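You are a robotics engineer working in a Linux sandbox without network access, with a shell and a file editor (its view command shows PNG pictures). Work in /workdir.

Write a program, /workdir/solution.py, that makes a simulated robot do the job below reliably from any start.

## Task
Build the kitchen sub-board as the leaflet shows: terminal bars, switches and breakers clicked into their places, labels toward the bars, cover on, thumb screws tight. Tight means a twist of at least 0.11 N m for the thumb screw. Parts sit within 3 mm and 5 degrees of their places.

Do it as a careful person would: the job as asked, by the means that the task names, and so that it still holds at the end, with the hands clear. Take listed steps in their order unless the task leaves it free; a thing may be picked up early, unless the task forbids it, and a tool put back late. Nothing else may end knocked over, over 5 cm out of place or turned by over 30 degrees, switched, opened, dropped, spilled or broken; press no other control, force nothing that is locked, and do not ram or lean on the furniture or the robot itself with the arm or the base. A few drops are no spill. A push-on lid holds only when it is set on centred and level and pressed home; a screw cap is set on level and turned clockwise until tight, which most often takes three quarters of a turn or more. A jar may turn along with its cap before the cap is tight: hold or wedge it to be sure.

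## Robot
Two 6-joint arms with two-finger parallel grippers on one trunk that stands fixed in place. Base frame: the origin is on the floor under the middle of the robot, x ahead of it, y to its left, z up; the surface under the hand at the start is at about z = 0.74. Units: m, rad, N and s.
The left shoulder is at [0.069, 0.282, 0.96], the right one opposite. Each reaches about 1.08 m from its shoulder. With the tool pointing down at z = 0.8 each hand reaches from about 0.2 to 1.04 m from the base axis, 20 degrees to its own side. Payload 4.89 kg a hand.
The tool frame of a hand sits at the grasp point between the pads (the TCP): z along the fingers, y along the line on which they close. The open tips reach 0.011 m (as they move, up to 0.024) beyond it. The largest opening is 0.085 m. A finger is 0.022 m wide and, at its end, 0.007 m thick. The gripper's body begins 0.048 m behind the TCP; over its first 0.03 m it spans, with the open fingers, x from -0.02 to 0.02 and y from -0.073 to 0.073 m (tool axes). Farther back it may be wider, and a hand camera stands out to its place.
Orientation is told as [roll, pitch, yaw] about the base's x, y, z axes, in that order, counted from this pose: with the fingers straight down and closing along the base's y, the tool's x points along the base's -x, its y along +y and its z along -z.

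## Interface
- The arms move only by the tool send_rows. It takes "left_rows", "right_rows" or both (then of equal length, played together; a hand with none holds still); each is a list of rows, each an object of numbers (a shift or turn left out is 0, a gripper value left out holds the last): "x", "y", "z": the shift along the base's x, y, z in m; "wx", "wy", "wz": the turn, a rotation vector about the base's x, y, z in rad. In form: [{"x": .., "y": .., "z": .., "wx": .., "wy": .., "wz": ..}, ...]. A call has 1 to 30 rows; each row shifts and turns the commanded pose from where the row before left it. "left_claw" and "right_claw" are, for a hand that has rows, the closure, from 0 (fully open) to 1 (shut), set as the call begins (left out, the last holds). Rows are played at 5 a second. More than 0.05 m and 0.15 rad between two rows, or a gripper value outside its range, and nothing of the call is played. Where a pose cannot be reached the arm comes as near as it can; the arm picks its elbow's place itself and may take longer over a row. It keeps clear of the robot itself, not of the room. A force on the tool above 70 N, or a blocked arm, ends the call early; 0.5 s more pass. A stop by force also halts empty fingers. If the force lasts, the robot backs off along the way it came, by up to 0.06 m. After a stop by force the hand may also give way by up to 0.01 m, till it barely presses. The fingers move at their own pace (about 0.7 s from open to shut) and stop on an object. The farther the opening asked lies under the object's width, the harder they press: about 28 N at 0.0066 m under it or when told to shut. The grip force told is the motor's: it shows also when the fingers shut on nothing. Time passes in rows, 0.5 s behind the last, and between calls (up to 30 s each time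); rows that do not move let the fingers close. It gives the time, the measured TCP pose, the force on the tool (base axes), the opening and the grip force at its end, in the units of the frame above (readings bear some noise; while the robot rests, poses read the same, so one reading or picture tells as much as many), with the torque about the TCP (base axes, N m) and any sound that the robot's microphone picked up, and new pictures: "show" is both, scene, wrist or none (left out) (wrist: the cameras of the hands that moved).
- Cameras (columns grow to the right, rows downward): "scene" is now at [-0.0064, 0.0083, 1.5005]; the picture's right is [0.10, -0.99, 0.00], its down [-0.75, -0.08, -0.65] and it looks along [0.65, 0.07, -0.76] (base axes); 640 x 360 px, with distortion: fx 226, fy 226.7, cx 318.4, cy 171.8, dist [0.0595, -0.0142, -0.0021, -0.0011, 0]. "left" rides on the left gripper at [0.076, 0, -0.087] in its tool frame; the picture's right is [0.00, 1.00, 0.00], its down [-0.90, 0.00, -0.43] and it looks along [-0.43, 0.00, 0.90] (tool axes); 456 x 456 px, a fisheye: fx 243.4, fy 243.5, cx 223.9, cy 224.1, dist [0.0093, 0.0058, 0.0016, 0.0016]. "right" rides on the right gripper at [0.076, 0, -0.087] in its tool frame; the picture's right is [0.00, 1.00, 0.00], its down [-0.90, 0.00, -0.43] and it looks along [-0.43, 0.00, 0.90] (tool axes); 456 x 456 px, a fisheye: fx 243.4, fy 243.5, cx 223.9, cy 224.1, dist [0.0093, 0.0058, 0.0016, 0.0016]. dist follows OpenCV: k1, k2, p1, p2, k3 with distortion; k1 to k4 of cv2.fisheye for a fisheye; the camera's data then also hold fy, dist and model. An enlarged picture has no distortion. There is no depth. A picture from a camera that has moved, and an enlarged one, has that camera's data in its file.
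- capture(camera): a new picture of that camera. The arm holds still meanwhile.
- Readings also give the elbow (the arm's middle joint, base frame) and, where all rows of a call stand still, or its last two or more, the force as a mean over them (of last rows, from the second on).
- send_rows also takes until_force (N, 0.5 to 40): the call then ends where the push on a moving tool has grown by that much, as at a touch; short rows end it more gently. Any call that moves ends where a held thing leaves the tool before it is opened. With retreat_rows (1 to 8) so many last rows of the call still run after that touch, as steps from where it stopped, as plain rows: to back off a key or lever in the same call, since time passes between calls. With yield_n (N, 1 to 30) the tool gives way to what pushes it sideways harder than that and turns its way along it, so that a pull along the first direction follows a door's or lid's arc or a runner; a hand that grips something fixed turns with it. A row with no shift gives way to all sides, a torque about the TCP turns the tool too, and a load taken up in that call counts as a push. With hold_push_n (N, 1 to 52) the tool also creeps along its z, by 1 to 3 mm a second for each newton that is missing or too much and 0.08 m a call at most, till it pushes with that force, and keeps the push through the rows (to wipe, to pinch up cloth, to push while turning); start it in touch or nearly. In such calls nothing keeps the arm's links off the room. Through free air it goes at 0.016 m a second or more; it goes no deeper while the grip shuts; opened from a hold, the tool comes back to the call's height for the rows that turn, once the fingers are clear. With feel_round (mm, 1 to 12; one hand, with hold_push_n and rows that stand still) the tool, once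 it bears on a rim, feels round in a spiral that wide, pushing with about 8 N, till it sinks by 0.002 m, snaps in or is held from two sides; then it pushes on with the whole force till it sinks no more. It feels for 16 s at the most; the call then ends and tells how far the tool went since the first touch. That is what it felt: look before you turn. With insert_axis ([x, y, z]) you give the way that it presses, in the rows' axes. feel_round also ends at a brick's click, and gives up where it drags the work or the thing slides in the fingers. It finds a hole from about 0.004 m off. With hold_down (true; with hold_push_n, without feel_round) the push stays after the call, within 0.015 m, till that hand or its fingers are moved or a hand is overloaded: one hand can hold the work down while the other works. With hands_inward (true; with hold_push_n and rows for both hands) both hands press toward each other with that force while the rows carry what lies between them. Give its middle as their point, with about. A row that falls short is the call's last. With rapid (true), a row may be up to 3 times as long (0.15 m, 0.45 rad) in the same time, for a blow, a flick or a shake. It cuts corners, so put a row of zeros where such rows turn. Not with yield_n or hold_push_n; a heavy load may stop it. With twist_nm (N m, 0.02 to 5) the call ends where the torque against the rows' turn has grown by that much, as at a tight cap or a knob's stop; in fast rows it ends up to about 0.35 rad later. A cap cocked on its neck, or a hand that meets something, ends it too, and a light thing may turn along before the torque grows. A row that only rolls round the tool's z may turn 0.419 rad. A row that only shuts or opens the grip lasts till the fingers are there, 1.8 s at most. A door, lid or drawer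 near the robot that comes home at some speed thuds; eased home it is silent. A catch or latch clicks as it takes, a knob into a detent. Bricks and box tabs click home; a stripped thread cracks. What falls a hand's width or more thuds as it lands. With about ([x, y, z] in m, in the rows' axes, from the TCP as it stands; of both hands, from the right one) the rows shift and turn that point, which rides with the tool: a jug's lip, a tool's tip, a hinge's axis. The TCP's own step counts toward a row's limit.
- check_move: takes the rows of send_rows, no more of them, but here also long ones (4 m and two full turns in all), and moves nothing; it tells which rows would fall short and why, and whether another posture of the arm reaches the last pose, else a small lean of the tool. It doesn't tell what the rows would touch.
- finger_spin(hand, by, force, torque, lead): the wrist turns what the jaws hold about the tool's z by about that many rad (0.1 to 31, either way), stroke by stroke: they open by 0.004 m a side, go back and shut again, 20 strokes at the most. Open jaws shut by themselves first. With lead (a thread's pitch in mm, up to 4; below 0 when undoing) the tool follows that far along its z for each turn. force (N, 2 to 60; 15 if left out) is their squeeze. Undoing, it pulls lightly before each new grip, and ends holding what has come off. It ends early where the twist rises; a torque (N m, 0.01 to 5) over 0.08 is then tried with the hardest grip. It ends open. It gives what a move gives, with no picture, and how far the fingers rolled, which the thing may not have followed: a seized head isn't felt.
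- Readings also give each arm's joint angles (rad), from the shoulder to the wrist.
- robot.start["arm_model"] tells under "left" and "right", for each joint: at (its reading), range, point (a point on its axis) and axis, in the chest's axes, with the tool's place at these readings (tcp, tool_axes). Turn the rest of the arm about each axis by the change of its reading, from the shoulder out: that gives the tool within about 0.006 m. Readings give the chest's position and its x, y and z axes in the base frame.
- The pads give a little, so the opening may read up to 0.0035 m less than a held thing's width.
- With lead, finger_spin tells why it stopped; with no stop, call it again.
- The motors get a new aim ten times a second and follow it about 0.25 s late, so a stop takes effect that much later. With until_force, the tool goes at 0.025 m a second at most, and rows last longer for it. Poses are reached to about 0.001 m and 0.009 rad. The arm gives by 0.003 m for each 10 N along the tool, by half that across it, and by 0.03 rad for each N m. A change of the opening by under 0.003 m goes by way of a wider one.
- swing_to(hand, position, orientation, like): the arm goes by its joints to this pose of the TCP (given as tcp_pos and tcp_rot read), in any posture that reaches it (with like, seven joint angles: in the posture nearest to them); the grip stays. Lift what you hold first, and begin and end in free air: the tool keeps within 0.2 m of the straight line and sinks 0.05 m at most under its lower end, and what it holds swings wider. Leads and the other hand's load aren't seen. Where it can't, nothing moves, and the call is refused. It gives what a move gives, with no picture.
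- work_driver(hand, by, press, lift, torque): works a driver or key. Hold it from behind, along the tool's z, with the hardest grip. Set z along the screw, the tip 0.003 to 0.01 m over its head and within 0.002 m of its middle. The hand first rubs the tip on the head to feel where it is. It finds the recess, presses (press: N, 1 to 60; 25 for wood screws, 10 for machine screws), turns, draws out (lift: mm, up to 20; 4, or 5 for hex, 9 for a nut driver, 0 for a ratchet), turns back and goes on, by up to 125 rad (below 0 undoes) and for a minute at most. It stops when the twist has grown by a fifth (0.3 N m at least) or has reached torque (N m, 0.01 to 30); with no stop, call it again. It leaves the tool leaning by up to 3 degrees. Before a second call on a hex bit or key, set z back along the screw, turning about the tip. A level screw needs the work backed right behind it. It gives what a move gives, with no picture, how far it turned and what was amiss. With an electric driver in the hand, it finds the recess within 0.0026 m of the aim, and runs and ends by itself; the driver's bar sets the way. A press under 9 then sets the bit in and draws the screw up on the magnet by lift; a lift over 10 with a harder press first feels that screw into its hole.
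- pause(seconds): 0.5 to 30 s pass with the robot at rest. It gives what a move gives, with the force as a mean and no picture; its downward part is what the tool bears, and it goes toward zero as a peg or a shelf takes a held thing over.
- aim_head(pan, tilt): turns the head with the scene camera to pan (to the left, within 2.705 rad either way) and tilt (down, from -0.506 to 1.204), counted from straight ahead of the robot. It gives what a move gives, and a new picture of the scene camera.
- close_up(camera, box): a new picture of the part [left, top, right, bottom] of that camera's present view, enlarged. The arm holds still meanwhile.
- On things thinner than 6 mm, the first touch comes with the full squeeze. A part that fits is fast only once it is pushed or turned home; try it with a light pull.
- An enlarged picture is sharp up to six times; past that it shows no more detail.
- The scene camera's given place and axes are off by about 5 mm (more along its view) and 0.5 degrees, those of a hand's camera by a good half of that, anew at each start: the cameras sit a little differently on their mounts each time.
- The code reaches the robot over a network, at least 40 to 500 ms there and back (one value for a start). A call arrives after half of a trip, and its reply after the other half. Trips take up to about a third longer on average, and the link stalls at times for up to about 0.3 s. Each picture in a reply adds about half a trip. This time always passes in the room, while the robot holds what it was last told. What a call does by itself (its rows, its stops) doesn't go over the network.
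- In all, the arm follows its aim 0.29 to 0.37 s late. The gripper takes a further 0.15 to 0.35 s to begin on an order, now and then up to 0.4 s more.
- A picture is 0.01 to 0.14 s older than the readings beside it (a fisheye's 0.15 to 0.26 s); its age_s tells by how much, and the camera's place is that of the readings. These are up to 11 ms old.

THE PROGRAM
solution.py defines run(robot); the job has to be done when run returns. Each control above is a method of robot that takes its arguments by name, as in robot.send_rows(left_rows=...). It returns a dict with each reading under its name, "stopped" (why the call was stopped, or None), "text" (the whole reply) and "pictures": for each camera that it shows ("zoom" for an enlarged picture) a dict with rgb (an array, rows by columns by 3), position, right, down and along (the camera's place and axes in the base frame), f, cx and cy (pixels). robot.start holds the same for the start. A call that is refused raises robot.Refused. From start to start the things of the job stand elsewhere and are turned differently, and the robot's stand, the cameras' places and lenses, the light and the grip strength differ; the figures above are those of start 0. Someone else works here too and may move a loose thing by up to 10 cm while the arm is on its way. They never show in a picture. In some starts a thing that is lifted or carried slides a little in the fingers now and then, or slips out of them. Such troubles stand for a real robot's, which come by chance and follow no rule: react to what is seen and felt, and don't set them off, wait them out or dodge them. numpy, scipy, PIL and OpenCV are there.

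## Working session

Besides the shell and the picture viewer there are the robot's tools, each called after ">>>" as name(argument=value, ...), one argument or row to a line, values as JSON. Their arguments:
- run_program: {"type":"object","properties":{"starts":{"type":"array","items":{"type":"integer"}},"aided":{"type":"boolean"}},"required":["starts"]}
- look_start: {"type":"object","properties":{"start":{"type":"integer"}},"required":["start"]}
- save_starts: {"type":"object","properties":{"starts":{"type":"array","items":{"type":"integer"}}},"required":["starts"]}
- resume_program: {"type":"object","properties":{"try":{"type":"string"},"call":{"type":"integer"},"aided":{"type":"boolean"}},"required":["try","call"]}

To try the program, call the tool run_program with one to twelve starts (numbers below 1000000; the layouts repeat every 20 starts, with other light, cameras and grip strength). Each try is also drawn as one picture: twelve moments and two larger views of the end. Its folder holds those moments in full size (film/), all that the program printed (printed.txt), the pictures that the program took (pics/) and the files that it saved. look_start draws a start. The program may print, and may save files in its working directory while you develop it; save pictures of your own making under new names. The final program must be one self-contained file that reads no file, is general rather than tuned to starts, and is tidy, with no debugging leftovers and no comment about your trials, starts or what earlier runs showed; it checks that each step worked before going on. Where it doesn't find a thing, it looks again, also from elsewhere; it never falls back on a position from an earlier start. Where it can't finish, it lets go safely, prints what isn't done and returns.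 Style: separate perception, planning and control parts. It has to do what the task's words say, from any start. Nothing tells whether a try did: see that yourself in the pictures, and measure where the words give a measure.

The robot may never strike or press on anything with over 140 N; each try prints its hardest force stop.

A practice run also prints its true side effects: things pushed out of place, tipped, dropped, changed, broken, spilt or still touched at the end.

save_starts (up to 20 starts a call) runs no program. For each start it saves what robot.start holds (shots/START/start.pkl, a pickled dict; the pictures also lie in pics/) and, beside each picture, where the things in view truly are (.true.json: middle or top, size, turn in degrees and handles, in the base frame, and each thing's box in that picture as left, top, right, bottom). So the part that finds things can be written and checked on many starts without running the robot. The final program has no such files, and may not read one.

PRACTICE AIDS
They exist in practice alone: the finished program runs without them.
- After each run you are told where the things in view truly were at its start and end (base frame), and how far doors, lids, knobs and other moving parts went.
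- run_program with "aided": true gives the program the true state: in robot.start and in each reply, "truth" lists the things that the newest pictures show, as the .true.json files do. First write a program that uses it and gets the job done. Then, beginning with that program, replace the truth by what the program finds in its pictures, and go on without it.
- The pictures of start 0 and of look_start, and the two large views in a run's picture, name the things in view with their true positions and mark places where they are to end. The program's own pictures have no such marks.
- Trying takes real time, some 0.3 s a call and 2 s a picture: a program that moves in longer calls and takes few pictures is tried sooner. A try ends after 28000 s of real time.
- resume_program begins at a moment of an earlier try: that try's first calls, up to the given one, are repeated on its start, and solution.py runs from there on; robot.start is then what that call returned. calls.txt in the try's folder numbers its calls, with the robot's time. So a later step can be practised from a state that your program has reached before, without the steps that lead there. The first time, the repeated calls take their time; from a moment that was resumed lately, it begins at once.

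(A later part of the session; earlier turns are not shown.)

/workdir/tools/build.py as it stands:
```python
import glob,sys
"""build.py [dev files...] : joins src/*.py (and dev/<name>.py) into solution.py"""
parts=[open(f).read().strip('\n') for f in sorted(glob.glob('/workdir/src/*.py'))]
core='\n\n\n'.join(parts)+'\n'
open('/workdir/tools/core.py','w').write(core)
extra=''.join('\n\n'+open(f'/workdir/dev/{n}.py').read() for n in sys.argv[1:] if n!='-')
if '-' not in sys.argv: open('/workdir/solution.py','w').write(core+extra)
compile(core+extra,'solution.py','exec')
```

```bash
cd /workdir && python tools/build.py && cat src/d_scene.py src/f_control.py
```

```text
SURE_FIT, GOOD_FIT, FAIR_FIT, POOR_FIT = 0.68, 0.56, 0.45, 0.3
WORK_AREA, CELL = np.array([(0.26, -0.72), (1.2, 0.85)]), 5 * MM
STANDS_BEYOND = 0.7


def table_grid(area):
    return np.dstack(np.meshgrid(*(np.arange(*span, CELL) for span in area.T), indexing="ij"))


def top_view(sights, colour, grid, z, clearance=0.0):
    """How much of the colour shows unexpectedly over each point of the grid, where the sight is clear beyond it."""
    like, seen = np.zeros((2, *grid.shape[:2]))
    for sight in sights:
        pixels, clear = sight.clear_beyond(np.dstack([grid, np.full(grid.shape[:2], z)]))
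        telling = (clear > clearance) & ~sight.expects(colour, pixels)
        like += telling * sight.view.like(COLOURS.index(colour), pixels) ** 2
        seen += telling
    return like / (seen + 0.5)


def colour_spots(sights, thing, grid, table_z, anywhere=False):
    """The few places where a patch of the thing's colour and size shows, best first: in the open or else
    anywhere, also in front of other things and on top of them."""
    size, evidence = thing.shape.radius / CELL, 0
    heights = np.array([0.2, 0.5, 0.9]) * thing.shape.corners[:, 2].max() + 5 * MM
    for height in np.arange(heights[0], heights[-1] + 0.1, 0.015) if anywhere else heights:
        like = top_view(sights, thing.colour, grid, table_z + height, 0 if anywhere else 0.09)
        here, about = (ndimage.gaussian_filter(like, width * size, mode="constant") for width in (0.45, 1.4))
        evidence = np.maximum(evidence, here ** 2 / (here + 4 * about + 1e-6))
    peaks = (evidence == ndimage.maximum_filter(evidence, int(size) + 3)) & (evidence > 0.08 * evidence.max())
    return grid[peaks][np.argsort(-evidence[peaks])][:5]


def rough_poses(sights, thing, places, ups, coarse=False):
    """The resting poses around the places whose colours agree best, best first."""
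    shape = thing.shape
    span = np.linspace(-0.45, 0.45, 7 if coarse else 11) * shape.radius
    steps = np.array([(x, y, 0, 0, 0, 0) for x in span for y in span])
    guesses = []
    for place, up in itertools.product(places, ups):
        turns = np.pi * 2 / (thing.symmetry if abs(up[2]) > 0.99 else 1)
        for yaw in np.arange(0, turns, np.pi / (9 if coarse else 15)):
            pose = resting(shape, up, yaw, place)
            poses = moved(shape, pose, steps)
            scores = colour_scorer(sights, shape, pose, 200)(poses)
            guesses.append((scores.max(), poses[scores.argmax()]))
    chosen = []
    for _, pose in sorted(guesses, key=lambda guess: -guess[0]):
        if len(chosen) < 4 + 3 * coarse and all(apart(pose, other)[1] > 0.5 for other in chosen):
            chosen.append(pose)
    return chosen


def refine(sights, shape, pose, spread, rough=False):
    """Fits colours and then edges, from a pose that may be some way off. A rough fit is one for cameras
    that are not calibrated: its edges are judged in each sight by itself."""
    pose, reach = fit_colours(sights, shape, pose, spread), max(2.5, 0.06 * shape.radius / MM)
    fit = fit_edges(sights, shape, pose, spread, reach)
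    if rough:
        singles = [fit_edges([sight], shape, fit.pose, doubt(5, 0.008), reach / 2) for sight in sights]
        fit.edges = np.average([one.edges for one in singles], weights=[one.seen + 0.001 for one in singles])
    return fit


def free_doubt(thing, odd=False):
    """How far a thing may lie from the nearest of the poses that a search tries: usual or odd ones."""
    size = thing.shape.radius / MM
    if not isinstance(thing, Part):
        return doubt((0.08 * size, 0.08 * size, 2), (0.004, 0.004, 0.08))
    tilt = 0.003 if thing.is_round and not odd else min(0.15, 7 / size)
    return doubt((0.08 * size + 1, 0.08 * size + 1, 4), (tilt, tilt, 0.1)) * (2 if odd else 1)


def follow_up(sights, shape, pose, small, large):
    """Fits a pose that is most likely right to within small, but may be off by large."""
    fit = fit_edges(sights, shape, pose, small, reach=1.5)
    for factor in (0.5, 1.5):
        if fit.merit < SURE_FIT:
            other = refine(sights, shape, pose, factor * large)
            fit = other if other.merit > fit.merit + 0.03 else fit
    return fit


def levelled(pose, table_z):
    """The pose set flat on the table."""
    return shift(*pose[:2, 3], table_z) @ turn(Z * np.arctan2(pose[1, 0], pose[0, 0]))


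def squared(hold, planned):
    """A part's pose in the tool once the pads have centred it and turned its faces parallel to them."""
    middle = apply(inv(planned), 0.015 * Z)
    pose = swing(hold[:3, :3] @ planned[1, :3], Y) @ frame(hold[:3, :3])
    return shift(*(apply(hold, middle) * (1, 0, 1) - apply(pose, middle))) @ pose


class Scene:
    """What is known of the table top."""

    def __init__(self):
        self.table_z, self.area = 0.74, WORK_AREA.copy()
        self.box = back_box()
        self.parts = leaflet_parts()
        self.stands = [leaflet_stand("leaflet stand", "paper"), leaflet_stand("other stand", "card")]
        self.boards = [parts_board("first board"), parts_board("second board")]
        self.block = screw_block()
        self.fitted = []

    @property
    def loose(self):
        return [part for part in self.parts if part not in self.fitted]

    def known(self, *but):
        things = [self.box, *self.stands, *self.boards, self.block, *self.loose]
        return [thing for thing in things if thing.pose is not None and thing not in but]

    def _rebuild_box(self):
        bare = back_box()
        self.box.shape, self.box.colour = bare.shape, bare.colour
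        for part in self.fitted:
            self.box.shape = self.box.shape.with_part(part.shape, part.seat, loosely=part.mouth > 0)
            if part.shape.radius > 0.8 * bare.shape.radius:
                self.box.colour = part.colour

    def join(self, part):
        """From now on the part counts as a piece of the box."""
        self.fitted.append(part)
        self._rebuild_box()

    def detach(self, part):
        """The part counts as loose again, and as lying in its seat."""
        self.fitted.remove(part)
        part.pose = self.box.pose @ part.seat
        self._rebuild_box()

    def sights(self, views, thing):
        return [Sight(view, self.known(thing, *self.boards, self.block)) for view in views]

    def obstacles(self, *but):
        table = Solids(shift(0.8, 0, self.table_z - 0.05)[None], np.array([[0.6, 1.5, 0.05]]), np.zeros(1))
        return Solids.joined([table] + [t.shape.solids(t.margin).at(t.pose) for t in self.known(*but)])

    def has_room(self, thing, pose):
        """Whether the thing can be there: on the table, and not inside anything that is known."""
        middle = apply(pose, thing.shape.middle)
        sunk = self.table_z - apply(pose, thing.shape.corners)[:, 2].min() if isinstance(thing, Part) else 0
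        if (middle[:2] != np.clip(middle[:2], *self.area)).any() or middle[2] < self.table_z or sunk > 7 * MM:
            return False
        twins = [other for other in self.known(thing) if other.colour == thing.colour]
        if any(np.linalg.norm(twin.middle - middle) < 0.7 * thing.shape.radius for twin in twins):
            return False
        others = [t.shape.solids().at(t.pose) for t in self.known(thing, *self.boards)]
        at_post = thing.is_round and self.box.pose is not None and np.hypot(
            *np.abs(apply(inv(self.box.pose), middle)[:2] / MM - (0, RAIL_Y)) - (POST_X, 0)) < 4
        overlap = (9.5 if at_post else 5) * MM
        return not others or thing.shape.solids().at(pose).slack(Solids.joined(others)) > -overlap

    def measure_table(self, views):
        """Narrows the work area sideways to where the wooden table is."""
        grid, sights = table_grid(WORK_AREA), [Sight(view, []) for view in views]
        wood = np.maximum(*(top_view(sights, colour, grid, self.table_z) for colour in ("table", "board")))
        strips = ndimage.label(wood[grid[:, 0, 0] > 0.45].mean(0) > 0.08)[0]
        widest = np.bincount(strips, strips > 0).argmax()
        self.area[:, 1] = grid[0, strips == widest, 1][[0, -1]]

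    def floors(self, part, spot):
        """The heights over the table at which a part's lowest point may be around a spot."""
        column = Solids(shift(*spot, 0.5)[None], np.array([[*[0.6 * part.shape.radius] * 2, 0.5]]), np.zeros(1))
        others = Solids.joined([thing.shape.solids().at(thing.pose) for thing in self.known(part)])
        heights = np.arange(0.005, 0.1, 0.022)
        return [heights[0], *(height for height in heights[1:]
                              if column.at(shift(z=self.table_z + height - 0.012)).slack(others) < 0)]

    def fit_in_post(self, thing, sights, spot):
        """For a screw at a spot over its post: its best fit with the tip in the hole, upright or leaning."""
        if not thing.is_round or self.box.pose is None:
            return Fit()
        seat, tilts = self.box.pose @ thing.seat, np.linspace(-0.42, 0.42, 13)
        if np.hypot(*(spot - seat[:2, 3])) > 0.015:
            return Fit()
        poses = np.array([seat @ turn(x * X + y * Y) for x in tilts for y in tilts])
        pose = poses[colour_scorer(sights, thing.shape, seat, 600)(poses).argmax()]
        return fit_edges(sights, thing.shape, pose, doubt(0.8, 0.02), reach=1.5)

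    def best_fit_at(self, thing, sights, spot, thorough=False, rough=False):
        """The best fit of the thing around a spot on the table. A thorough one also tries odd attitudes
        and places on top of other things."""
        above = np.r_[spot, self.table_z + thing.shape.middle[2]]
        near = [sight for sight in sights if sight.view.holds(above, -0.5 * thing.shape.radius / MM)]
        near.sort(key=lambda sight: sight.view.distance(above) / sight.view.f)
        if not near:
            return Fit()
        odd, best = thorough and isinstance(thing, Part), self.fit_in_post(thing, near, spot)
        if best.merit > GOOD_FIT:
            return best
        heights = self.floors(thing, spot) if odd else (0.005 * isinstance(thing, Part),)
        places = [np.r_[spot, self.table_z + height] for height in heights]
        for pose in rough_poses(near if rough else near[:4], thing, places, thing.odd_ups if odd else thing.ups, odd):
            fit = refine(near, thing.shape, pose, free_doubt(thing, odd), rough)
            if fit.weight > best.weight and self.has_room(thing, fit.pose):
                best = fit
        return best

    def candidates(self, thing, views, thorough=False, rough=False):
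        """Fits of the thing at the places where its colour shows, best first."""
        sights, fits = self.sights(views, thing), []
        for spot in colour_spots(sights, thing, table_grid(self.area), self.table_z, thorough):
            fits.append(self.best_fit_at(thing, sights, spot, thorough, rough))
            if fits[-1].weight > SURE_FIT:
                break
        return sorted((fit for fit in fits if fit.weight > POOR_FIT), key=lambda fit: -fit.weight)

    def search(self, thing, views, rough=False):
        """Notes the pose of the best candidate, or None."""
        best = (self.candidates(thing, views, rough=rough) or [Fit()])[0]
        thing.pose = best.pose
        return best

    def search_stand(self, stand, views):
        """Notes roughly where a stand is. Its colour shows far from its middle, so the search moves on from a find."""
        sights, grid = self.sights(views, stand), table_grid(self.area)
        best = Fit()
        for spot in colour_spots(sights, stand, grid[grid[:, 0, 0] > STANDS_BEYOND], self.table_z):
            for _ in range(2):
                if best.weight < GOOD_FIT:
                    fit = self.best_fit_at(stand, sights, spot, rough=True)
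                    best = max(best, fit, key=lambda fit: fit.weight)
                    spot = spot if fit.pose is None else fit.pose[:2, 3]
        stand.pose = best.pose if best.weight > FAIR_FIT else None

    def sharpen_stands(self, views):
        """Fits the stands' edges to views of calibrated cameras."""
        for stand in (stand for stand in self.stands if stand.pose is not None):
            fit = refine(self.sights(views, stand), stand.shape, levelled(stand.pose, self.table_z),
                         doubt((8, 8, 0.3), (0.001, 0.001, 0.03)))
            if fit.merit > GOOD_FIT:
                stand.pose = fit.pose

    def search_block(self, views):
        """Notes on which corner of which board the block sits, if that shows."""
        sights = self.sights(views, self.block)
        fits = [fit_edges(sights, self.block.shape, board.pose @ spin, doubt(1, 0.005))
                for board in self.boards if board.pose is not None for spin in board.spins]
        best = max(fits, key=lambda fit: fit.edges, default=Fit())
        self.block.pose = best.pose if best.edges > POOR_FIT else None
        return best

    def track(self, thing, views, least=FAIR_FIT, keep_height=False):
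        """Brings the pose of a thing that should be about where it was up to date. Tells whether it is there."""
        sights = self.sights([view for view in views if view.holds(thing.middle, -100)], thing)
        if not sights:
            return False
        if thing is self.box:
            pose, small = levelled(thing.pose, self.table_z), doubt((1.5, 1.5, 0.8), (0.002, 0.002, 0.01))
            large = doubt((6, 6, 0.8), (0.002, 0.002, 0.05))
        else:
            pose, large = thing.pose, free_doubt(thing)
            large[2, 2] *= 0.03 if keep_height else 1
            small = np.minimum(doubt(1, 0.02), large)
        fit = follow_up(sights, thing.shape, pose, small, large)
        if fit.merit > least:
            thing.pose = fit.pose
        return fit.merit > least

    def track_screw(self, screw, views):
        """The same for a thumb screw, whose head looks much the same when it leans in its post."""
        fit = self.fit_in_post(screw, self.sights(views, screw), screw.middle[:2])
        if fit.merit > GOOD_FIT:
            screw.pose = fit.pose
        return fit.merit > GOOD_FIT or self.track(screw, views, SURE_FIT)

    def track_held(self, part, view, tool):
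        """The same for a part between the pads, where it can only slide and turn in their plane.
        A picture of a round one tells too little for that, so it is taken to slide downward."""
        closing, sideways = tool[:3, 1], 0.15 if part.is_round else 1
        level = unit(np.cross(closing, Z))
        axes = np.column_stack([level, closing, np.cross(level, closing)])
        small = doubt((sideways, 0.5, 1), (0.008, 0.02 * sideways, 0.008), axes)
        large = doubt((5 * sideways ** 2, 0.5, 5), (0.02, 0.12 * sideways, 0.01), axes)
        sight = Sight(view, self.known(*self.parts, *self.boards, self.block))
        fit = follow_up([sight], part.shape, part.pose, small, large)
        if fit.merit > FAIR_FIT:
            part.pose = fit.pose
        return fit.merit > FAIR_FIT

    def review(self, part, views):
        """Lets a fitted part count as loose again if the views show plainly that it is out of its seat."""
        self.detach(part)
        sights = self.sights(views, part)
        seated = fit_edges(sights, part.shape, part.pose, doubt(0.7, 0.015), reach=1.5)
        if seated.seen > 0.4 and seated.merit < SURE_FIT:
            other = refine(sights, part.shape, part.pose, free_doubt(part))
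            if other.merit > max(seated.merit + 0.1, GOOD_FIT):
                part.pose = other.pose
            elif seated.merit < (FAIR_FIT if part.is_round else POOR_FIT):
                part.lose()
        if self.is_seated(part):
            self.join(part)

    def depth_of(self, screw, views):
        """How far a fitted screw has gone down its thread."""
        self.detach(screw)
        sights, seat = self.sights(views, screw), levelled(self.box.pose, self.table_z) @ screw.seat
        fits = [refine(sights, screw.shape, shift(z=-share * SCREW_TRAVEL) @ seat, doubt(2, 0.003))
                for share in (0, 0.5, 1)]
        self.join(screw)
        return seat[2, 3] - max(fits, key=lambda fit: fit.merit).pose[2, 3]

    def calibrate(self, camera, views):
        """Fits the camera's correction, the box's pose and the table's height to views of the box."""
        box, before = self.box, camera.correction
        sights = self.sights(views, box)
        fits = [follow_up([sight], box.shape, box.pose, doubt(4, 0.01), doubt((9, 9, 5), (0.01, 0.01, 0.03)))
                for sight in sights]
        sightings = [(view, fit.pose) for view, fit in zip(views, fits) if fit.merit > GOOD_FIT]
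        if len(sightings) < 4:
            return False
        fit = Fit(fit_mount(camera, box.shape, box.pose, sightings))
        for reach in (2.5, 1.5):
            fit = fit_edges(sights, box.shape, levelled(fit.pose, fit.pose[2, 3]),
                            doubt(3, (0.0003, 0.0003, 0.02)), reach, camera)
        if fit.merit < GOOD_FIT:
            camera.correction = before
            return False
        box.pose, self.table_z = fit.pose, fit.pose[2, 3]
        return True

    def seat_of(self, part, pose):
        """Of the part's seats, which differ by turns after which it looks the same, the nearest to the pose."""
        return min((part.seat @ spin for spin in part.spins), key=lambda seat: apart(self.box.pose @ seat, pose)[1])

    def is_seated(self, part, above=3 * MM):
        """Whether the part, as last seen, is in its seat or no more than so far above it."""
        if part.pose is None:
            return False
        seat = self.box.pose @ self.seat_of(part, part.pose)
        x, y, z = part.middle - apply(seat, part.shape.middle)
        angle = angle_between(seat[:3, 2], part.pose[:3, 2]) if part.is_round else apart(seat, part.pose)[1]
        lowest, highest = -4 * MM - SCREW_TRAVEL * part.is_round, above + 0.02 * part.shape.radius * (part.mouth > 0)
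        return np.hypot(x, y) < 3 * MM and lowest < z < highest and angle < (0.15 if part.is_round else 0.08)
# ======================================================================================
# Control
# ======================================================================================

ROW_KEYS = ("x", "y", "z", "wx", "wy", "wz")
STILL = np.zeros(6)
# Twists in N m: one that shows a screw to be tight in spite of the reading's noise, and one that leaves no doubt.
TIGHT, FIRM = 0.125, 0.18
WIDE_BOX = (96, 40, 352, 296)   # the part of a hand camera's picture that the fingers leave free


def thinned(start, poses):
    """As few of the close-set poses as keep each step within a row's limits."""
    kept = [start]
    for pose, following in zip(poses, poses[1:]):
        distance, angle = apart(kept[-1], following)
        if distance > 0.046 or angle > 0.135:
            kept.append(pose)
    return kept[1:] + poses[-1:]


class Hand:
    """One arm's hand: its readings, its camera and its motions."""

    def __init__(self, robot, name):
        self.robot, self.name = robot, name
        self.arm, self.camera = Arm(name), Camera()
        self.load = self.hold = self.width = None   # what it holds, that thing's pose in the tool, how wide
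        self._read(robot.start)
        self.aim = self.pose                        # the commanded pose, from which the rows count
        picture = robot.start["pictures"].get(name) or robot.capture(camera=name)["pictures"][name]
        self.mount = inv(self.pose) @ stated_pose(picture)
        self.lens = picture["f"], np.array([picture["cx"], picture["cy"]]), picture["rgb"].shape[0]

    def _moved_to(self, pose):
        self.pose = pose
        if self.load:
            self.load.pose = pose @ self.hold

    def _read(self, reply):
        axes = Rotation.from_euler("xyz", reply[f"{self.name}_tcp_rot"]).as_matrix()
        self._moved_to(frame(axes, reply[f"{self.name}_tcp_pos"]) @ DOWN)
        self.opening = reply[f"{self.name}_opening"]
        self.force = np.array(reply[f"{self.name}_force"])
        self.twist = -self.pose[:3, 2] @ reply[f"{self.name}_wrist_torque"]     # against a clockwise turn

    @property
    def rig(self):
        load = self.load.shape.solids(2 * MM).at(self.hold) if self.load else None
        return Rig(self.arm, self.opening, load)

    def _send(self, steps, opening=None, **options):
        """Plays the steps as rows. Tells whether the call was stopped."""
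        options[f"{self.name}_rows"] = [dict(zip(ROW_KEYS, map(float, step))) for step in steps]
        if opening is not None:
            options[f"{self.name}_claw"] = float(np.clip(1 - opening / WIDEST, 0, 1))
        try:
            reply = self.robot.send_rows(**options)
        except self.robot.Refused as refusal:
            raise Setback(f"a move was refused: {refusal}") from refusal
        self._read(reply)
        for step in steps:
            self.aim = nudge(self.aim, step)
        if "hold_push_n" in options:
            self.aim[2, 3] = self.pose[2, 3]
        self._correct_aim(bool(reply["stopped"]), np.any(steps))
        for sound in ("snap", "pop"):
            if self.load and sound in str(reply.get("heard")):
                self.load.clicked = sound == "snap"
        if self.load and (self.opening < self.width - 5 * MM or "left the tool" in str(reply["stopped"])):
            self.width = self.opening
            if self.opening < 2 * MM or reply["stopped"]:
                self.load.lose()
                self.load = None
            raise Setback("it slipped in the fingers")
        return bool(reply["stopped"])

    def _correct_aim(self, stopped, has_moved):
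        """The arm scatters about its aim and gives under load, so a reading corrects the aim only in part,
        unless the rows were cut short."""
        scatter = step_between(self.aim, self.pose)
        fell_short = np.linalg.norm(scatter[:3]) > 6 * MM or np.linalg.norm(scatter[3:]) > 0.03
        if stopped or np.linalg.norm(self.force) < 8:
            self.aim = nudge(self.aim, scatter * (1 if stopped or fell_short else 0.2 * has_moved))

    def _play(self, poses, rest, **options):
        steps = [step_between(a, b) for a, b in zip([self.aim, *poses], poses)]
        return self._send(steps + [STILL] * rest, **options)

    def follow(self, waypoints):
        """Goes through the waypoints in free air and comes to rest."""
        stops = [self.aim, *waypoints]
        poses = [pose for a, b in zip(stops, stops[1:]) if max(apart(a, b)) > 1e-4
                 for pose in thinned(a, self.arm.sweep(a, b))]
        while poses:
            now, poses = line(self.aim, poses[0], 0.049, 0.148) + poses[1:24], poses[24:]
            self._play(now, 0 if poses else 3)
            if apart(self.pose, now[-1])[0] > 0.012:
                raise Setback("the arm fell short")

    def feel(self, goal, force, length=5 * MM):
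        """Goes straight to the goal unless the push grows by the force. Tells whether it did."""
        distance, angle = apart(self.aim, goal)
        poses = line(self.aim, goal, max(length, distance / 28), max(0.04, angle / 28))
        return self._play(poses, 0, until_force=force)

    def press(self, z, force):
        """Pushes straight down with the force, towards the height z, and then takes the pressure off."""
        if not self.feel(shift(z=z - (4 + 0.7 * force) * MM - self.aim[2, 3]) @ self.aim, force, 0.15 * MM * force):
            self._play(line(self.aim, self.pose, 5 * MM), 1)

    def jiggle(self):
        """Lets the load sink under a light push while the hand draws small circles."""
        circles = [shift(*apply(turn(Z * k * np.pi / 3), X * 1.2 * MM)) @ self.aim for k in range(23)]
        self._play([*circles, self.aim], 0, hold_push_n=1.5, insert_axis=[0, 0, -1])

    def spread(self, opening):
        """Sets the fingers to an opening; what they held is let go."""
        self.load = None
        if abs(opening - self.opening) > 1.5 * MM:
            self._send([STILL] * 2, opening)

    def take(self, part, width):
        """Shuts the fingers on the part."""
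        before = self.opening
        if self._send([STILL] * 3, 0.0):    # a stop halts the fingers
            self._send([STILL] * 3, 0.0)
        if abs(self.opening - width) > 2.5 * MM:
            self.spread(before)
            raise Setback("the fingers did not shut on it as planned")
        self.load, self.hold, self.width = part, inv(self.pose) @ part.pose, width

    def roll_to(self, goal, opening, pace=0.4, **options):
        """Sets the fingers, then rolls the hand about its own axis to the goal. Tells whether it was stopped."""
        angle = step_between(self.aim, goal)[3:] @ goal[:3, 2]
        count = int(abs(angle) / pace) + 1
        rolls = [np.r_[0, 0, 0, goal[:3, 2] * angle / count]] * count
        return self._send([STILL, step_between(self.aim, goal @ turn(-Z * angle)), *rolls], opening, **options)

    def stroke(self, middle, width):
        """Turns a knob clockwise by one stroke. Tells whether it resists."""
        self.roll_to(middle @ turn(-Z * STROKE / 2), width + 2 * RELEASE_GAP)
        return self.roll_to(middle @ turn(Z * STROKE / 2), 0.0, 0.2, twist_nm=FIRM) or self.twist > 0.7 * TIGHT

    def wring(self, middle, width, step=0.06):
        """One stroke in small steps, until the twist is firm or the fingers have slipped round the knob.
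        Returns the greatest twist that lasted for some steps."""
        self.roll_to(middle @ turn(-Z * STROKE / 2), width + 2 * RELEASE_GAP)
        self._send([STILL] * 2, 0.0)
        twists, lasting = [0.0] * 3, 0.0
        for _ in range(int(STROKE / step)):
            self._send([np.r_[0, 0, 0, middle[:3, 2] * step]])
            twists.append(self.twist)
            lasting = max(lasting, np.mean(twists[-4:]))
            if lasting > FIRM:
                break
        return lasting

    def look(self, points=None):
        """A picture of the points, or a wide one."""
        box = WIDE_BOX
        if points is not None:
            f, centre, size = self.lens
            local = apply(inv(self.pose @ self.mount), points)
            pixels = centre + f * unit(local[:, :2]) * np.arctan2(np.hypot(*local[:, :2].T), local[:, 2])[:, None]
            low, high = np.clip([pixels.min(0), pixels.max(0)], 50, size - 50)
            half = max((high - low).max() / 2, 38)
            middle = np.clip((low + high) / 2, half + 30, size - half - 30)
            box = np.clip([*(middle - half), *(middle + half)], 0, size)
        picture = self.robot.close_up(camera=self.name, box=[int(side) for side in box])["pictures"]["zoom"]
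        self._moved_to(stated_pose(picture) @ inv(self.mount))
        return View(picture, self.camera, [(hand_shape(self.opening), self.pose)])


class Head:
    def __init__(self, robot):
        self.robot, self.camera = robot, Camera()

    def look(self, pan, tilt):
        whole = self.robot.aim_head(pan=pan, tilt=tilt)["pictures"]["scene"]
        centre, half = np.array([whole["cx"], whole["cy"]]), whole["f"] * np.array([0.62, 0.35])
        box = np.clip([centre - half, centre + half], 0, whole["rgb"].shape[1::-1])
        reply = self.robot.close_up(camera="scene", box=[int(side) for side in box.ravel()])
        return View(reply["pictures"]["zoom"], self.camera)
```

```bash
cd /workdir && cat tools/lg.sh; for d in runs/031_*; do echo $d; grep '!!' $d/log.txt | cut -c1-160; done; ls dev; cat dev/log.py
```

```text
#!/bin/bash
# lg.sh RUN from to [nosee]
awk -v a=$2 -v b=$3 '$1>=a && $1<=b' /workdir/runs/$1*/log.txt | { if [ -n "$4" ]; then grep -v "  see \|  spot"; else cat; fi; } | sed -E "s/'(left|right)_claw'/c/; s/'twist_nm'/tw/; s/'until_force'/uf/; s/'hold_push_n'/hp/; s/F changed by as much as was asked; t/STOP/; s/ +/ /g; s/ Tz [-0-9.]+//; s/^ //" | cut -c1-150
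runs/031_start800
177   517 !! set_down it slipped in the fingers
321   850 !! insert it slipped in the fingers
runs/031_start801
 89   292 !! fit it is not in its seat
122   372 !! fit it is stuck where it lies
155   448 !! fit it is stuck where it lies
214   570 !! fit it is not in its seat
254   659 !! fit it is stuck where it lies
291   749 !! grasp the fingers did not shut on it as planned
runs/031_start802
298   802 !! insert it slipped in the fingers
runs/031_start803
runs/031_start804
247   643 !! insert it slipped in the fingers
502  1103 !! fit it is not in its seat
runs/031_start805
121   339 !! insert it slipped in the fingers
276   651 !! insert it slipped in the fingers
runs/031_start807
240   655 !! insert it slipped in the fingers
runs/031_start809
373   835 !! insert it does not go into its seat
runs/031_start812
442  1026 !! insert it does not go into its seat
runs/031_start813
runs/031_start816
runs/031_start818
 93   281 !! insert it slipped in the fingers
326   811 !! insert it slipped in the fingers
arm1.py
cov1.py
cov2.py
drop.py
log.py
reach.py
res.py
scr2.py
strip.py
survey0.py
import pickle, time, traceback, os
LOG = dict(views=[], truth={}, t=0.0, n=globals().get('RESUME_N', 0), job=None, wall=time.time(), cpu=time.process_time())
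def say(*a):
    with open('log.txt', 'a') as f:
        print('%3d %5.0f' % (LOG['n'], LOG['t']), *a, file=f)
def r1(v, k=1e3, n=1): return '[' + ' '.join('%.*f' % (n, x * k) for x in np.ravel(v)) + ']'
TRUE = {'back box': 'sub-board back box', 'cover': 'sub-board cover', 'main switch': 'red main switch', 'trip switch': 'grey trip switch', 'hob breaker': 'purple hob breaker', 'oven breaker': 'orange oven breaker', 'socket breaker': 'teal socket breaker', 'light breaker': 'yellow light breaker', 'first thumb screw': 'thumb screw', 'second thumb screw': 'thumb screw'}
def versus(name, shape, pose):
    if pose is None: return 'None'
    m = apply(pose, shape.middle if name != 'back box' else (0, 0, 0.0355)); yaw = np.degrees(np.arctan2(pose[1, 0], pose[0, 0])); tilt = np.degrees(np.arccos(np.clip(pose[2, 2], -1, 1)))
    s = '%s y%.1f t%.1f' % (r1(m), yaw, tilt)
    ts = LOG['truth'].get(TRUE.get(name, name))
    if ts:
        t = min(ts, key=lambda t: np.linalg.norm(m - t['centre']))
        s += ' | true d%s y%.0f t%.0f' % (r1(m - t['centre']), t['yaw'], t['tilt'])
    return s
class Spy:
    def __init__(self, robot):
        self._r = robot; self.start = robot.start; self.Refused = robot.Refused; self._truth(robot.start)
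    def _truth(self, o):
        t = o.get('truth') or []; t = t if isinstance(t, list) else t.get('things', [])
        if t:
            LOG['truth'] = {}
            for k in t:
                if 'size' in k: LOG['truth'].setdefault(k['name'], []).append(k)
    def __getattr__(self, name):
        f = getattr(self._r, name)
        def call(**k):
            o = f(**k); LOG['n'] += 1; LOG['t'] = o.get('t', LOG['t']); self._truth(o)
            if name in ('send_rows', 'finger_spin'):
                h = k.get('hand') or ('left' if 'left_rows' in k else 'right')
                opts = {a: (round(b, 2) if isinstance(b, float) else b) for a, b in k.items() if not a.endswith('rows') and a != 'hand'}
                if opts or o.get('stopped') or o.get('heard') or LOG.get('all'):
                    say('   ', h[0], len(k.get(h + '_rows', [])), opts, r1(o[h + '_tcp_pos']), 'F', r1(o[h + '_force'], 1, 0), 'Tz %.2f' % o[h + '_wrist_torque'][2], 'w%.1f' % (o[h + '_opening'] * 1e3), 'g%.0f' % o[h + '_gripper_force'], str(o.get('stopped') or '').replace(' (%s hand)' % h, '').replace('stopped in row ', '').replace('the force on the tool', 'F')[:int(LOG.get('w', 40))], o.get('heard') or '')
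            return o
        return call
def wrap(owner, name, after=None, before=None):
    get = (lambda: owner[name]) if isinstance(owner, dict) else (lambda: getattr(owner, name))
    f = get()
    def g(*a, **k):
        if before: before(*a, **k)
        t0 = time.process_time()
        try: r = f(*a, **k)
        except Setback as e:
            if not getattr(e, 'said', 0): say('!!', name, e); e.said = 1
            raise
        if after: after(r, time.process_time() - t0, *a, **k)
        return r
    if isinstance(owner, dict): owner[name] = g
    else: setattr(owner, name, g)
def name_of(shape):
    s = LOG['job'].scene
    return next((t.name for t in [s.box, *s.parts, *s.stands, *s.boards, s.block] if t.shape is shape), '?')
def fit_text(f, shape): return 'e%.2f c%.2f s%.1f %s' % (f.edges, f.colours, f.seen, versus(name_of(shape), shape, f.pose))
def keep_view(v, dt, who, *a):
    job = LOG['job']; s = job.scene; v.number = len(LOG['views'])
    hand = getattr(who, 'name', 'scene')
    if hand != 'scene':
        pass
    LOG['views'].append(dict(n=LOG['n'], hand=hand, png=cv2.imencode('.png', v.rgb.astype(np.uint8))[1], stated=v.stated, f=v.f, centre=v.centre, tool=getattr(who, 'pose', None), opening=getattr(who, 'opening', None),
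        load=getattr(getattr(who, 'load', None), 'name', None), before={t.name: t.pose for t in s.known()}, fitted=[p.name for p in s.fitted], truth=LOG['truth'], fits=[]))
def said_fit(f, dt, sights, shape, *a, **k):
    ns = [s.view.number for s in sights]
    for n in ns: LOG['views'][n]['fits'].append((name_of(shape), f.pose, f.edges, f.colours))
    say('  see', name_of(shape)[:9], 'v%s' % (ns[0] if len(ns) == 1 else len(ns) * '*'), fit_text(f, shape))
def said_plan(p, dt, planner, *a, **k):
    part = planner.part
    t = part.pose @ p.tool
    say('  plan', p.arm.name, 'seat' if p.to_seat else 'DOWN at ' + r1(p.target[:3, 3], n=0), 'w%.0f/%.0f' % (p.width * 1e3, p.opening * 1e3), 'tcp', r1(p.tool[:3, 3], n=0), 'z', r1(p.tool[:3, 2], 1, 2), 'lean %.2f/%.2f' % (lean(t), lean(p.target @ p.tool)), 'roll %.1f/%.1f' % (p.arm.roll(t), p.arm.roll(p.target @ p.tool)), '%.0fs' % dt)
G = globals()
wrap(Hand, 'look', keep_view); wrap(Head, 'look', keep_view)
wrap(G, 'follow_up', said_fit); wrap(Planner, 'first_transfer', said_plan); wrap(G, 'route')
wrap(Scene, 'best_fit_at', lambda f, dt, s, th, sights, spot, thorough=False, *a, **k: say('  spot', th.name[:9], 'T' * thorough, r1(spot, n=0), 'v%d-%d' % (min(x.view.number for x in sights), max(x.view.number for x in sights)), fit_text(f, th.shape), '%.0fs' % dt))
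wrap(Scene, 'search_block', lambda f, dt, s, *a: say('  block', fit_text(f, s.block.shape)))
wrap(Scene, 'calibrate', lambda ok, dt, s, cam, vs: say('  cal', ok, len(vs), r1(step_between(frame(), cam.correction)), versus('back box', s.box.shape, s.box.pose)))
wrap(Scene, 'track_held', lambda ok, dt, s, part, v, tool: say('  held', ok, r1(step_between(part._before, part.pose)[:3] @ tool[:3, :3]), r1(step_between(part._before, part.pose)[3:] @ tool[:3, :3], n=0)), lambda s, part, v, tool: setattr(part, '_before', part.pose))
wrap(Scene, 'join', lambda ok, dt, s, part: part.pose is not None and say('  JOIN', part.name, r1(step_between(s.seat_of(part, part.pose), inv(s.box.pose) @ part.pose))))
wrap(Job, 'push_home', lambda ok, dt, j, hand, goal, *a: say('  push', ok, r1(step_between(goal, hand.pose))))
wrap(Hand, 'press', lambda r, dt, h, z, f: say('  pressed %.1f' % ((h.pose[2, 3] - z) * 1e3), r1(step_between(h.load.seat, inv(LOG['job'].scene.box.pose) @ h.load.pose)[:3])))
for n in ('grasp', 'insert', 'set_down', 'recover', 'find', 'check_load', 'tighten', 'fit', 'calibrate'):
    if hasattr(Job, n): wrap(Job, n, before=(lambda n: lambda *a, **k: say(' ', n.upper(), getattr(a[-1], 'name', '')))(n) if n in ('set_down', 'recover', 'find') else None)
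def save_state(job, tag):
    s = job.scene
    state = dict(poses={t.name: t.pose for t in [s.box, *s.parts, *s.stands, *s.boards, s.block]}, fitted=[p.name for p in s.fitted], table_z=s.table_z, cams={n: (h.camera.correction, h.camera.table) for n, h in job.hands.items()}, head=job.head.camera.table, mounts={n: h.mount for n, h in job.hands.items()})
    LOG.setdefault('states', {})[LOG['n']] = (tag, state)
for n in ('fit', 'tighten'): wrap(Job, n, before=(lambda n: lambda j, p: (say('==', n.replace('fit', 'fitt') + 'ing the', p.name), save_state(j, n + ' ' + p.name)))(n))
wrap(Job, 'recover', lambda r, dt, j: say('  recovered; loose', [p.name[:5] for p in j.scene.loose]))
wrap(Planner, 'first_transfer', before=lambda *a: save_state(LOG['job'], 'plan'))
_init = Job.__init__
def _job_init(self, robot):
    LOG['job'] = self; _init(self, robot)
    if 'RESUME' in G:
        st = pickle.loads(bytes.fromhex(RESUME)); s = self.scene; s.table_z = st['table_z']
        for t in [s.box, *s.parts, *s.stands, *s.boards, s.block]: t.pose = None if st['poses'][t.name] is None else np.array(st['poses'][t.name])
        for p in s.parts:
            if p.name in st['fitted']: s.join(p)
        for n, h in self.hands.items(): h.camera.correction, h.camera.table = map(np.array, st['cams'][n])
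        self.has_stock = True
Job.__init__ = _job_init
_run = run
def run(robot):
    try: _run(Spy(robot))
    except Exception:
        say(traceback.format_exc()); print('crash')
    finally:
        save_state(LOG['job'], 'end'); say('cpu %.0f wall %.0f' % (time.process_time() - LOG['cpu'], time.time() - LOG['wall']))
        pickle.dump({k: v for k, v in LOG.items() if k != 'job'}, open('log.pkl', 'wb'))
wrap(Scene, 'depth_of', lambda d, dt, s, screw, vs: say('  depth %.1f' % (d * 1e3)))
wrap(Hand, 'wring', lambda t, dt, h, *a: say('  wring %.3f' % t))
wrap(Scene, 'fit_in_post', lambda f, dt, s, th, *a: f.pose is not None and say('  post', fit_text(f, th.shape)))
```

```bash
cd /workdir && tools/lg.sh 031_start801 70 125; echo; tools/lg.sh 031_start804 470 560
```

```text
70 259 see blue term v31 e0.96 c0.57 s1.0 [931.9 499.5 753.6] y148.7 t0.4 | true d[-0.1 0.5 1.6] y-31 t0
72 261 see blue term v32 e0.95 c0.61 s1.0 [931.6 499.5 753.8] y148.8 t0.3 | true d[-0.4 0.5 1.8] y-31 t0
73 263 l 2 {uf: 4} [932.0 500.5 795.5] F [0 -0 0] w27.5 g0 
74 265 l 6 {uf: 4} [932.2 500.2 768.3] F [0 0 0] w27.5 g0 
75 267 l 3 {c: 1.0} [932.3 500.2 768.5] F [1 0 -0] w14.1 g32 
76 269 l 6 {uf: 8} [932.4 499.9 792.7] F [-0 0 -1] w14.1 g32 
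78 275 see blue term v33 e0.92 c0.65 s1.0 [546.8 95.6 875.7] y-153.4 t0.0 | true d[-1.2 -0.4 1.7] y27 t0
78 275 held True [-0.3 0.4 1.3] [-1 -3 0]
79 275 see back box v34 e0.81 c0.72 s0.7 [608.3 65.7 776.1] y26.4 t0.0 | true d[-0.7 0.7 1.1] y26 t0
81 282 l 18 {uf: 4} [546.7 94.9 805.4] F [-0 0 0] w14.1 g32 
82 282 see blue term v35 e0.93 c0.61 s1.0 [546.7 95.3 789.0] y-153.4 t0.0 | true d[-0.3 0.3 1.0] y27 t0
82 282 held True [0.1 -0.0 0.4] [1 9 -1]
83 282 see back box v36 e0.81 c0.64 s0.4 [608.1 65.5 775.8] y26.5 t0.0 | true d[-0.9 0.5 0.8] y26 t0
84 284 l 1 {uf: 4} [547.1 96.1 805.7] F [0 1 0] w14.1 g32 
85 287 l 14 {uf: 12} [546.0 95.3 794.6] F [-1 -0 1] w14.1 g32 10: STOP snap
85 287 pressed 1.1 [-0.2 -0.2 1.1]
85 287 push True [0.0 -0.3 1.1 -1.4 3.2 2.1]
86 288 l 2 {c: 0.78} [545.9 95.3 794.6] F [-0 1 1] w18.6 g0 
88 292 l 2 {c: 0.29} [546.4 95.0 826.4] F [0 -0 -0] w59.6 g0 
89 292 see back box v37 e0.79 c0.70 s0.5 [607.9 66.3 775.7] y26.4 t0.0 | true d[-0.1 0.3 0.7] y26 t0
89 292 see blue term v37 e0.86 c0.54 s1.0 [543.0 95.1 782.1] y-153.3 t3.3 | true d[-3.0 -0.9 5.1] y26 t0
89 292 !! fit it is not in its seat
89 292 RECOVER 
92 300 l 2 {c: 0.0} [579.9 220.5 1089.4] F [0 0 -1] w85.1 g0 
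108 331 see cover v**** e0.91 c0.81 s1.0 [546.2 359.7 778.3] y97.2 t5.6 | true d[-0.8 -0.3 2.3] y97 t5
108 331 see back box v**** e0.50 c0.72 s0.9 [607.7 65.3 774.2] y26.4 t0.1 | true d[-0.3 -0.7 -0.8] y26 t0
108 331 see blue term v**** e0.61 c0.47 s1.0 [545.7 97.6 774.8] y-153.2 t7.2 | true d[-0.3 1.6 -2.2] y26 t0
108 331 see green ter v**** e0.59 c0.65 s1.0 [681.2 548.0 753.5] y125.2 t0.1 | true d[0.2 -0.0 1.5] y125 t0
108 331 see main swit v**** e0.87 c0.63 s1.0 [685.4 -410.4 777.4] y122.2 t0.1 | true d[-0.6 -0.4 -0.6] y122 t0
108 331 see trip swit v**** e0.81 c0.58 s1.0 [769.4 -419.9 756.7] y-92.3 t89.7 | true d[-0.6 -0.9 -1.3] y-101 t90
108 331 see hob break v**** e0.87 c0.74 s1.0 [604.4 -235.9 785.9] y-90.2 t0.2 | true d[-0.6 -0.9 -1.1] y-90 t0
108 331 see oven brea v***** e0.78 c0.61 s1.0 [744.5 -173.7 785.8] y-89.8 t0.4 | true d[-0.5 -0.7 -1.2] y-90 t0
108 331 see socket br v**** e0.88 c0.76 s1.0 [604.3 -297.9 785.9] y-89.9 t0.3 | true d[-0.7 -0.9 -1.1] y-90 t0
108 331 see light bre v***** e0.83 c0.67 s1.0 [744.4 -236.0 786.1] y-90.1 t0.3 | true d[-0.6 -1.0 -0.9] y-90 t0
108 331 see first thu v***** e0.80 c0.64 s1.0 [734.9 324.3 762.6] y21.8 t0.1 | true d[-0.1 0.3 -0.4] y46 t0
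108 331 see second th v***** e0.83 c0.44 s1.0 [874.1 421.3 753.5] y23.9 t0.0 | true d[0.1 0.3 -0.5] y-20 t0
108 331 recovered; loose ['blue ', 'green', 'main ', 'trip ', 'hob b', 'oven ', 'socke', 'light', 'cover', 'first', 'secon']
108 331 == fitting the blue terminal bar
108 331 plan left seat w14/28 tcp [0 0 38] z [0.00 0.00 -1.00] lean 0.13/0.00 roll 0.9/0.8 2s
111 355 l 2 {c: 0.67} [547.7 93.2 882.0] F [-0 -1 -0] w27.3 g0 
112 355 see blue term v46 e0.87 c0.53 s1.0 [542.5 93.9 785.3] y-152.8 t4.7 | true d[-3.5 -2.1 8.3] y26 t0
112 355 plan left seat w14/28 tcp [0 0 30] z [0.00 0.00 -1.00] lean 0.08/0.00 roll 0.8/0.8 2s
114 360 see blue term v47 e0.90 c0.46 s1.0 [542.6 94.8 785.7] y-153.3 t5.5 | true d[-3.4 -1.2 8.7] y26 t0
116 362 see blue term v48 e0.90 c0.58 s1.0 [542.3 94.6 784.2] y-153.5 t5.0 | true d[-3.7 -1.4 7.2] y26 t0
117 364 l 2 {uf: 4} [545.5 96.2 826.1] F [-1 0 -0] w27.3 g0 
118 366 l 6 {uf: 4} [543.6 95.7 801.5] F [0 0 0] w27.3 g0 
119 368 l 3 {c: 1.0} [543.8 95.5 801.6] F [1 -1 0] w13.8 g32 
120 369 l 6 {uf: 8} [542.9 96.0 801.8] F [-1 2 -0] w13.8 g32 3: STOPh 
121 370 l 2 {c: 0.78} [543.6 95.7 801.5] F [1 -0 1] w18.8 g0 
122 372 !! fit it is stuck where it lies
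122 372 RECOVER 
125 379 l 2 {c: 0.0} [580.0 220.8 1089.6] F [-1 0 0] w84.6 g0 

470 1056 see back box v162 e0.66 c0.67 s0.4 [549.5 55.8 775.0] y12.0 t0.0 | true d[-2.5 -2.2 0.0] y12 t0
471 1059 l 1 {uf: 4} [651.3 79.6 852.0] F [1 0 -0] w18.2 g37 
472 1061 l 28 {uf: 2.5} [651.6 79.6 849.0] F [0 -1 1] w18.2 g36 9: STOPh 
472 1061 pressed 9.9 [-0.7 -1.0 9.8]
473 1062 l 2 {uf: 7} [651.2 78.8 851.7] F [1 -0 0] w18.2 g37 
473 1062 push False [-0.8 -2.0 12.6 2.3 2.1 0.6]
474 1064 l 1 {uf: 4} [651.7 80.2 851.6] F [-1 0 -0] w18.2 g37 
475 1064 see second th v163 e0.83 c0.62 s1.0 [645.0 61.4 830.9] y72.0 t3.4 | true d[-0.0 0.4 -0.1] y56 t1
475 1064 held True [-0.1 -0.1 -0.1] [-0 -0 0]
476 1064 see back box v164 e0.65 c0.65 s0.4 [549.5 55.9 775.0] y12.0 t0.0 | true d[-2.5 -2.1 0.0] y12 t0
477 1066 l 1 {uf: 4} [653.4 79.9 851.6] F [1 0 -1] w18.2 g36 
478 1068 l 28 {uf: 2.5} [653.4 80.1 849.0] F [-1 0 1] w18.2 g37 8: STOPh 
478 1068 pressed 10.0 [1.1 -1.0 9.9]
479 1070 l 2 {uf: 7} [653.3 80.1 851.7] F [1 1 -1] w18.2 g36 
479 1070 push False [1.2 -0.8 12.7 2.1 1.7 0.8]
480 1070 l 1 {uf: 4} [652.6 81.4 851.8] F [1 -0 -1] w18.2 g37 
481 1070 see second th v165 e0.79 c0.63 s1.0 [646.1 62.4 831.5] y72.0 t3.5 | true d[0.1 0.4 0.5] y56 t1
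481 1070 held True [-0.1 -0.0 -0.1] [-0 0 0]
482 1070 see back box v166 e0.67 c0.68 s0.5 [549.6 56.0 775.3] y12.0 t0.0 | true d[-2.4 -2.0 0.3] y12 t0
483 1073 l 1 {uf: 4} [650.8 81.7 851.7] F [-0 1 -0] w18.2 g36 
484 1076 l 29 {uf: 2.5} [649.9 82.0 848.9] F [-1 0 0] w18.2 g37 9: STOPh 
484 1076 pressed 9.9 [-2.0 1.4 9.8]
485 1077 l 2 {uf: 7} [650.9 81.7 851.7] F [0 0 0] w18.2 g37 
485 1077 push False [-1.3 0.7 12.7 -0.3 0.1 0.3]
486 1078 l 1 {uf: 4} [652.8 80.3 852.5] F [1 1 -1] w18.2 g37 
487 1078 see second th v167 e0.82 c0.63 s1.0 [645.8 61.6 832.2] y72.0 t3.5 | true d[-1.2 0.6 0.2] y56 t0
487 1078 held True [-0.0 0.0 -0.0] [-0 0 0]
488 1078 see back box v168 e0.67 c0.69 s0.5 [549.2 56.2 775.4] y12.0 t0.0 | true d[-2.8 -1.8 0.4] y12 t0
489 1080 l 1 {uf: 4} [652.1 81.5 851.7] F [0 0 -0] w18.2 g37 
490 1083 l 28 {uf: 2.5} [651.9 82.0 848.8] F [-0 -1 1] w18.2 g37 9: STOPh 
490 1083 pressed 9.7 [0.3 0.7 9.6]
491 1084 l 2 {uf: 7} [651.3 81.1 851.6] F [-0 1 1] w18.2 g37 
491 1084 push False [-0.5 -0.1 12.5 -0.4 -1.0 0.5]
492 1085 l 1 {uf: 4} [652.4 80.6 851.6] F [0 -0 -0] w18.2 g37 
493 1085 see second th v169 e0.82 c0.64 s1.0 [645.6 61.8 831.3] y72.0 t3.6 | true d[-0.4 -0.2 0.3] y56 t0
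493 1085 held True [-0.0 -0.0 -0.0] [0 -0 -0]
494 1085 see back box v170 e0.67 c0.70 s0.4 [549.4 56.0 775.4] y12.1 t0.0 | true d[-2.6 -2.0 0.4] y12 t0
495 1087 l 2 {uf: 4} [653.8 81.7 850.7] F [-0 0 -1] w18.2 g37 
496 1090 l 29 {uf: 2.5} [654.9 82.5 845.1] F [0 1 -0] w18.2 g36 13: STOP 
496 1090 pressed 6.0 [3.1 0.8 5.9]
497 1096 l 24 {hp: 1.5, 'insert_axis': [0, 0, -1]} [655.3 82.8 839.4] F [1 2 0] w18.2 g37 
498 1098 l 11 {uf: 5.0} [655.3 82.8 839.4] F [-0 1 1] w18.2 g37 5: STOPh 
498 1098 pressed 0.3 [3.6 1.0 0.2]
498 1098 push True [3.3 1.7 0.3 0.7 -0.3 -0.5]
499 1099 l 2 {c: 0.72} [654.9 81.9 839.4] F [0 0 0] w23.3 g0 
501 1103 l 2 {c: 0.29} [659.3 96.2 855.1] F [1 -1 0] w60.4 g0 
502 1103 see back box v171 e0.57 c0.69 s0.4 [549.6 55.6 775.0] y11.8 t0.0 | true d[-2.4 -2.4 -0.0] y12 t0
502 1103 see second th v171 e0.88 c0.69 s0.8 [648.7 64.5 818.7] y71.9 t3.6 | true d[-0.3 0.5 -0.3] y56 t0
502 1103 !! fit it is not in its seat
502 1103 RECOVER 
505 1112 l 2 {c: 0.0} [579.8 220.8 1087.8] F [0 0 1] w85.3 g0 
```

```bash
cd /workdir && tools/lg.sh 031_start804 330 470 | grep -E "back box|==|!!|push|JOIN" | cut -c1-110 | head -70; tail -3 runs/031_start804/log.txt; ls runs/031_start804 runs/031_start804/pics | head -20
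```

```text
347 865 see back box v120 e0.46 c0.68 s0.5 [551.2 58.3 774.7] y12.1 t0.0 | true d[-0.8 0.3 -0.3] y12 t0
351 871 see back box v122 e0.46 c0.61 s0.3 [552.6 58.5 775.2] y11.9 t0.1 | true d[0.6 0.5 0.2] y12 t0
354 879 push True [-0.9 -0.0 0.6 -2.5 4.1 3.3]
358 884 see back box v123 e0.73 c0.68 s0.5 [552.1 58.2 774.9] y12.0 t0.0 | true d[0.1 0.2 -0.1] y12 t0
358 884 JOIN first thumb screw [-0.7 0.5 0.9 -2.2 4.6 1.5]
358 884 == fitting the second thumb screw
412 986 see back box v142 e0.57 c0.66 s0.9 [551.0 57.3 775.2] y11.9 t0.0 | true d[-1.0 -0.7 0.2] y12 t0
416 992 see back box v144 e0.59 c0.66 s0.5 [549.6 55.7 775.1] y11.9 t0.0 | true d[-2.4 -2.3 0.1] y12 t0
419 998 push False [-0.2 1.0 13.6 -3.0 0.2 1.0]
422 999 see back box v146 e0.56 c0.67 s0.4 [549.6 55.8 775.1] y11.9 t0.0 | true d[-2.4 -2.2 0.1] y12 t0
425 1005 push False [1.1 0.4 11.8 5.2 -0.8 0.9]
428 1006 see back box v148 e0.52 c0.66 s0.4 [549.6 55.7 775.1] y12.0 t0.0 | true d[-2.4 -2.3 0.1] y12 t0
431 1012 push False [-1.8 -0.3 11.8 -2.3 2.8 0.1]
434 1014 see back box v150 e0.54 c0.61 s0.4 [549.5 55.9 775.1] y11.9 t0.0 | true d[-2.5 -2.1 0.1] y12 t0
437 1020 push False [0.3 0.6 12.9 3.8 -7.3 0.6]
440 1020 see back box v152 e0.54 c0.64 s0.5 [549.7 56.0 775.3] y11.9 t0.0 | true d[-2.3 -2.0 0.3] y12 t0
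443 1026 push False [0.3 -1.7 13.4 -2.0 4.4 1.1]
446 1027 see back box v154 e0.56 c0.67 s0.5 [549.6 56.0 775.1] y12.0 t0.0 | true d[-2.4 -2.0 0.1] y12 t0
449 1034 push False [-1.2 -0.2 13.6 0.7 -3.3 -5.6]
452 1035 see back box v156 e0.56 c0.68 s0.4 [549.6 56.1 775.3] y12.0 t0.0 | true d[-2.4 -1.9 0.3] y12 t0
455 1041 push False [2.9 0.7 13.5 3.8 5.6 2.5]
458 1042 see back box v158 e0.55 c0.66 s0.5 [549.7 55.8 775.0] y11.9 t0.0 | true d[-2.3 -2.2 0.0] y12 t0
461 1048 push False [-1.6 -0.9 14.2 1.0 -2.7 3.3]
464 1049 see back box v160 e0.57 c0.66 s0.5 [549.6 55.9 775.1] y11.9 t0.0 | true d[-2.4 -2.1 0.1] y12 t0
467 1055 push False [0.7 0.8 13.7 -4.5 -3.4 -4.8]
470 1056 see back box v162 e0.66 c0.67 s0.4 [549.5 55.8 775.0] y12.0 t0.0 | true d[-2.5 -2.2 0.0] y12 t0
502  1103 !! fit it is not in its seat
502  1103   RECOVER 
505  1112     l 2 {'left_claw': 0.0} [579.8 220.8 1087.8] F [0 0 1] Tz -0.03 w85.3 g0  
runs/031_start804:
log.txt
pics
printed.txt
solution.py

runs/031_start804/pics:
000_left.json
000_left.png
000_right.json
000_right.png
000_scene.json
000_scene.png
004_zoom.json
004_zoom.png
006_zoom.json
006_zoom.png
009_zoom.json
009_zoom.png
011_zoom.json
```

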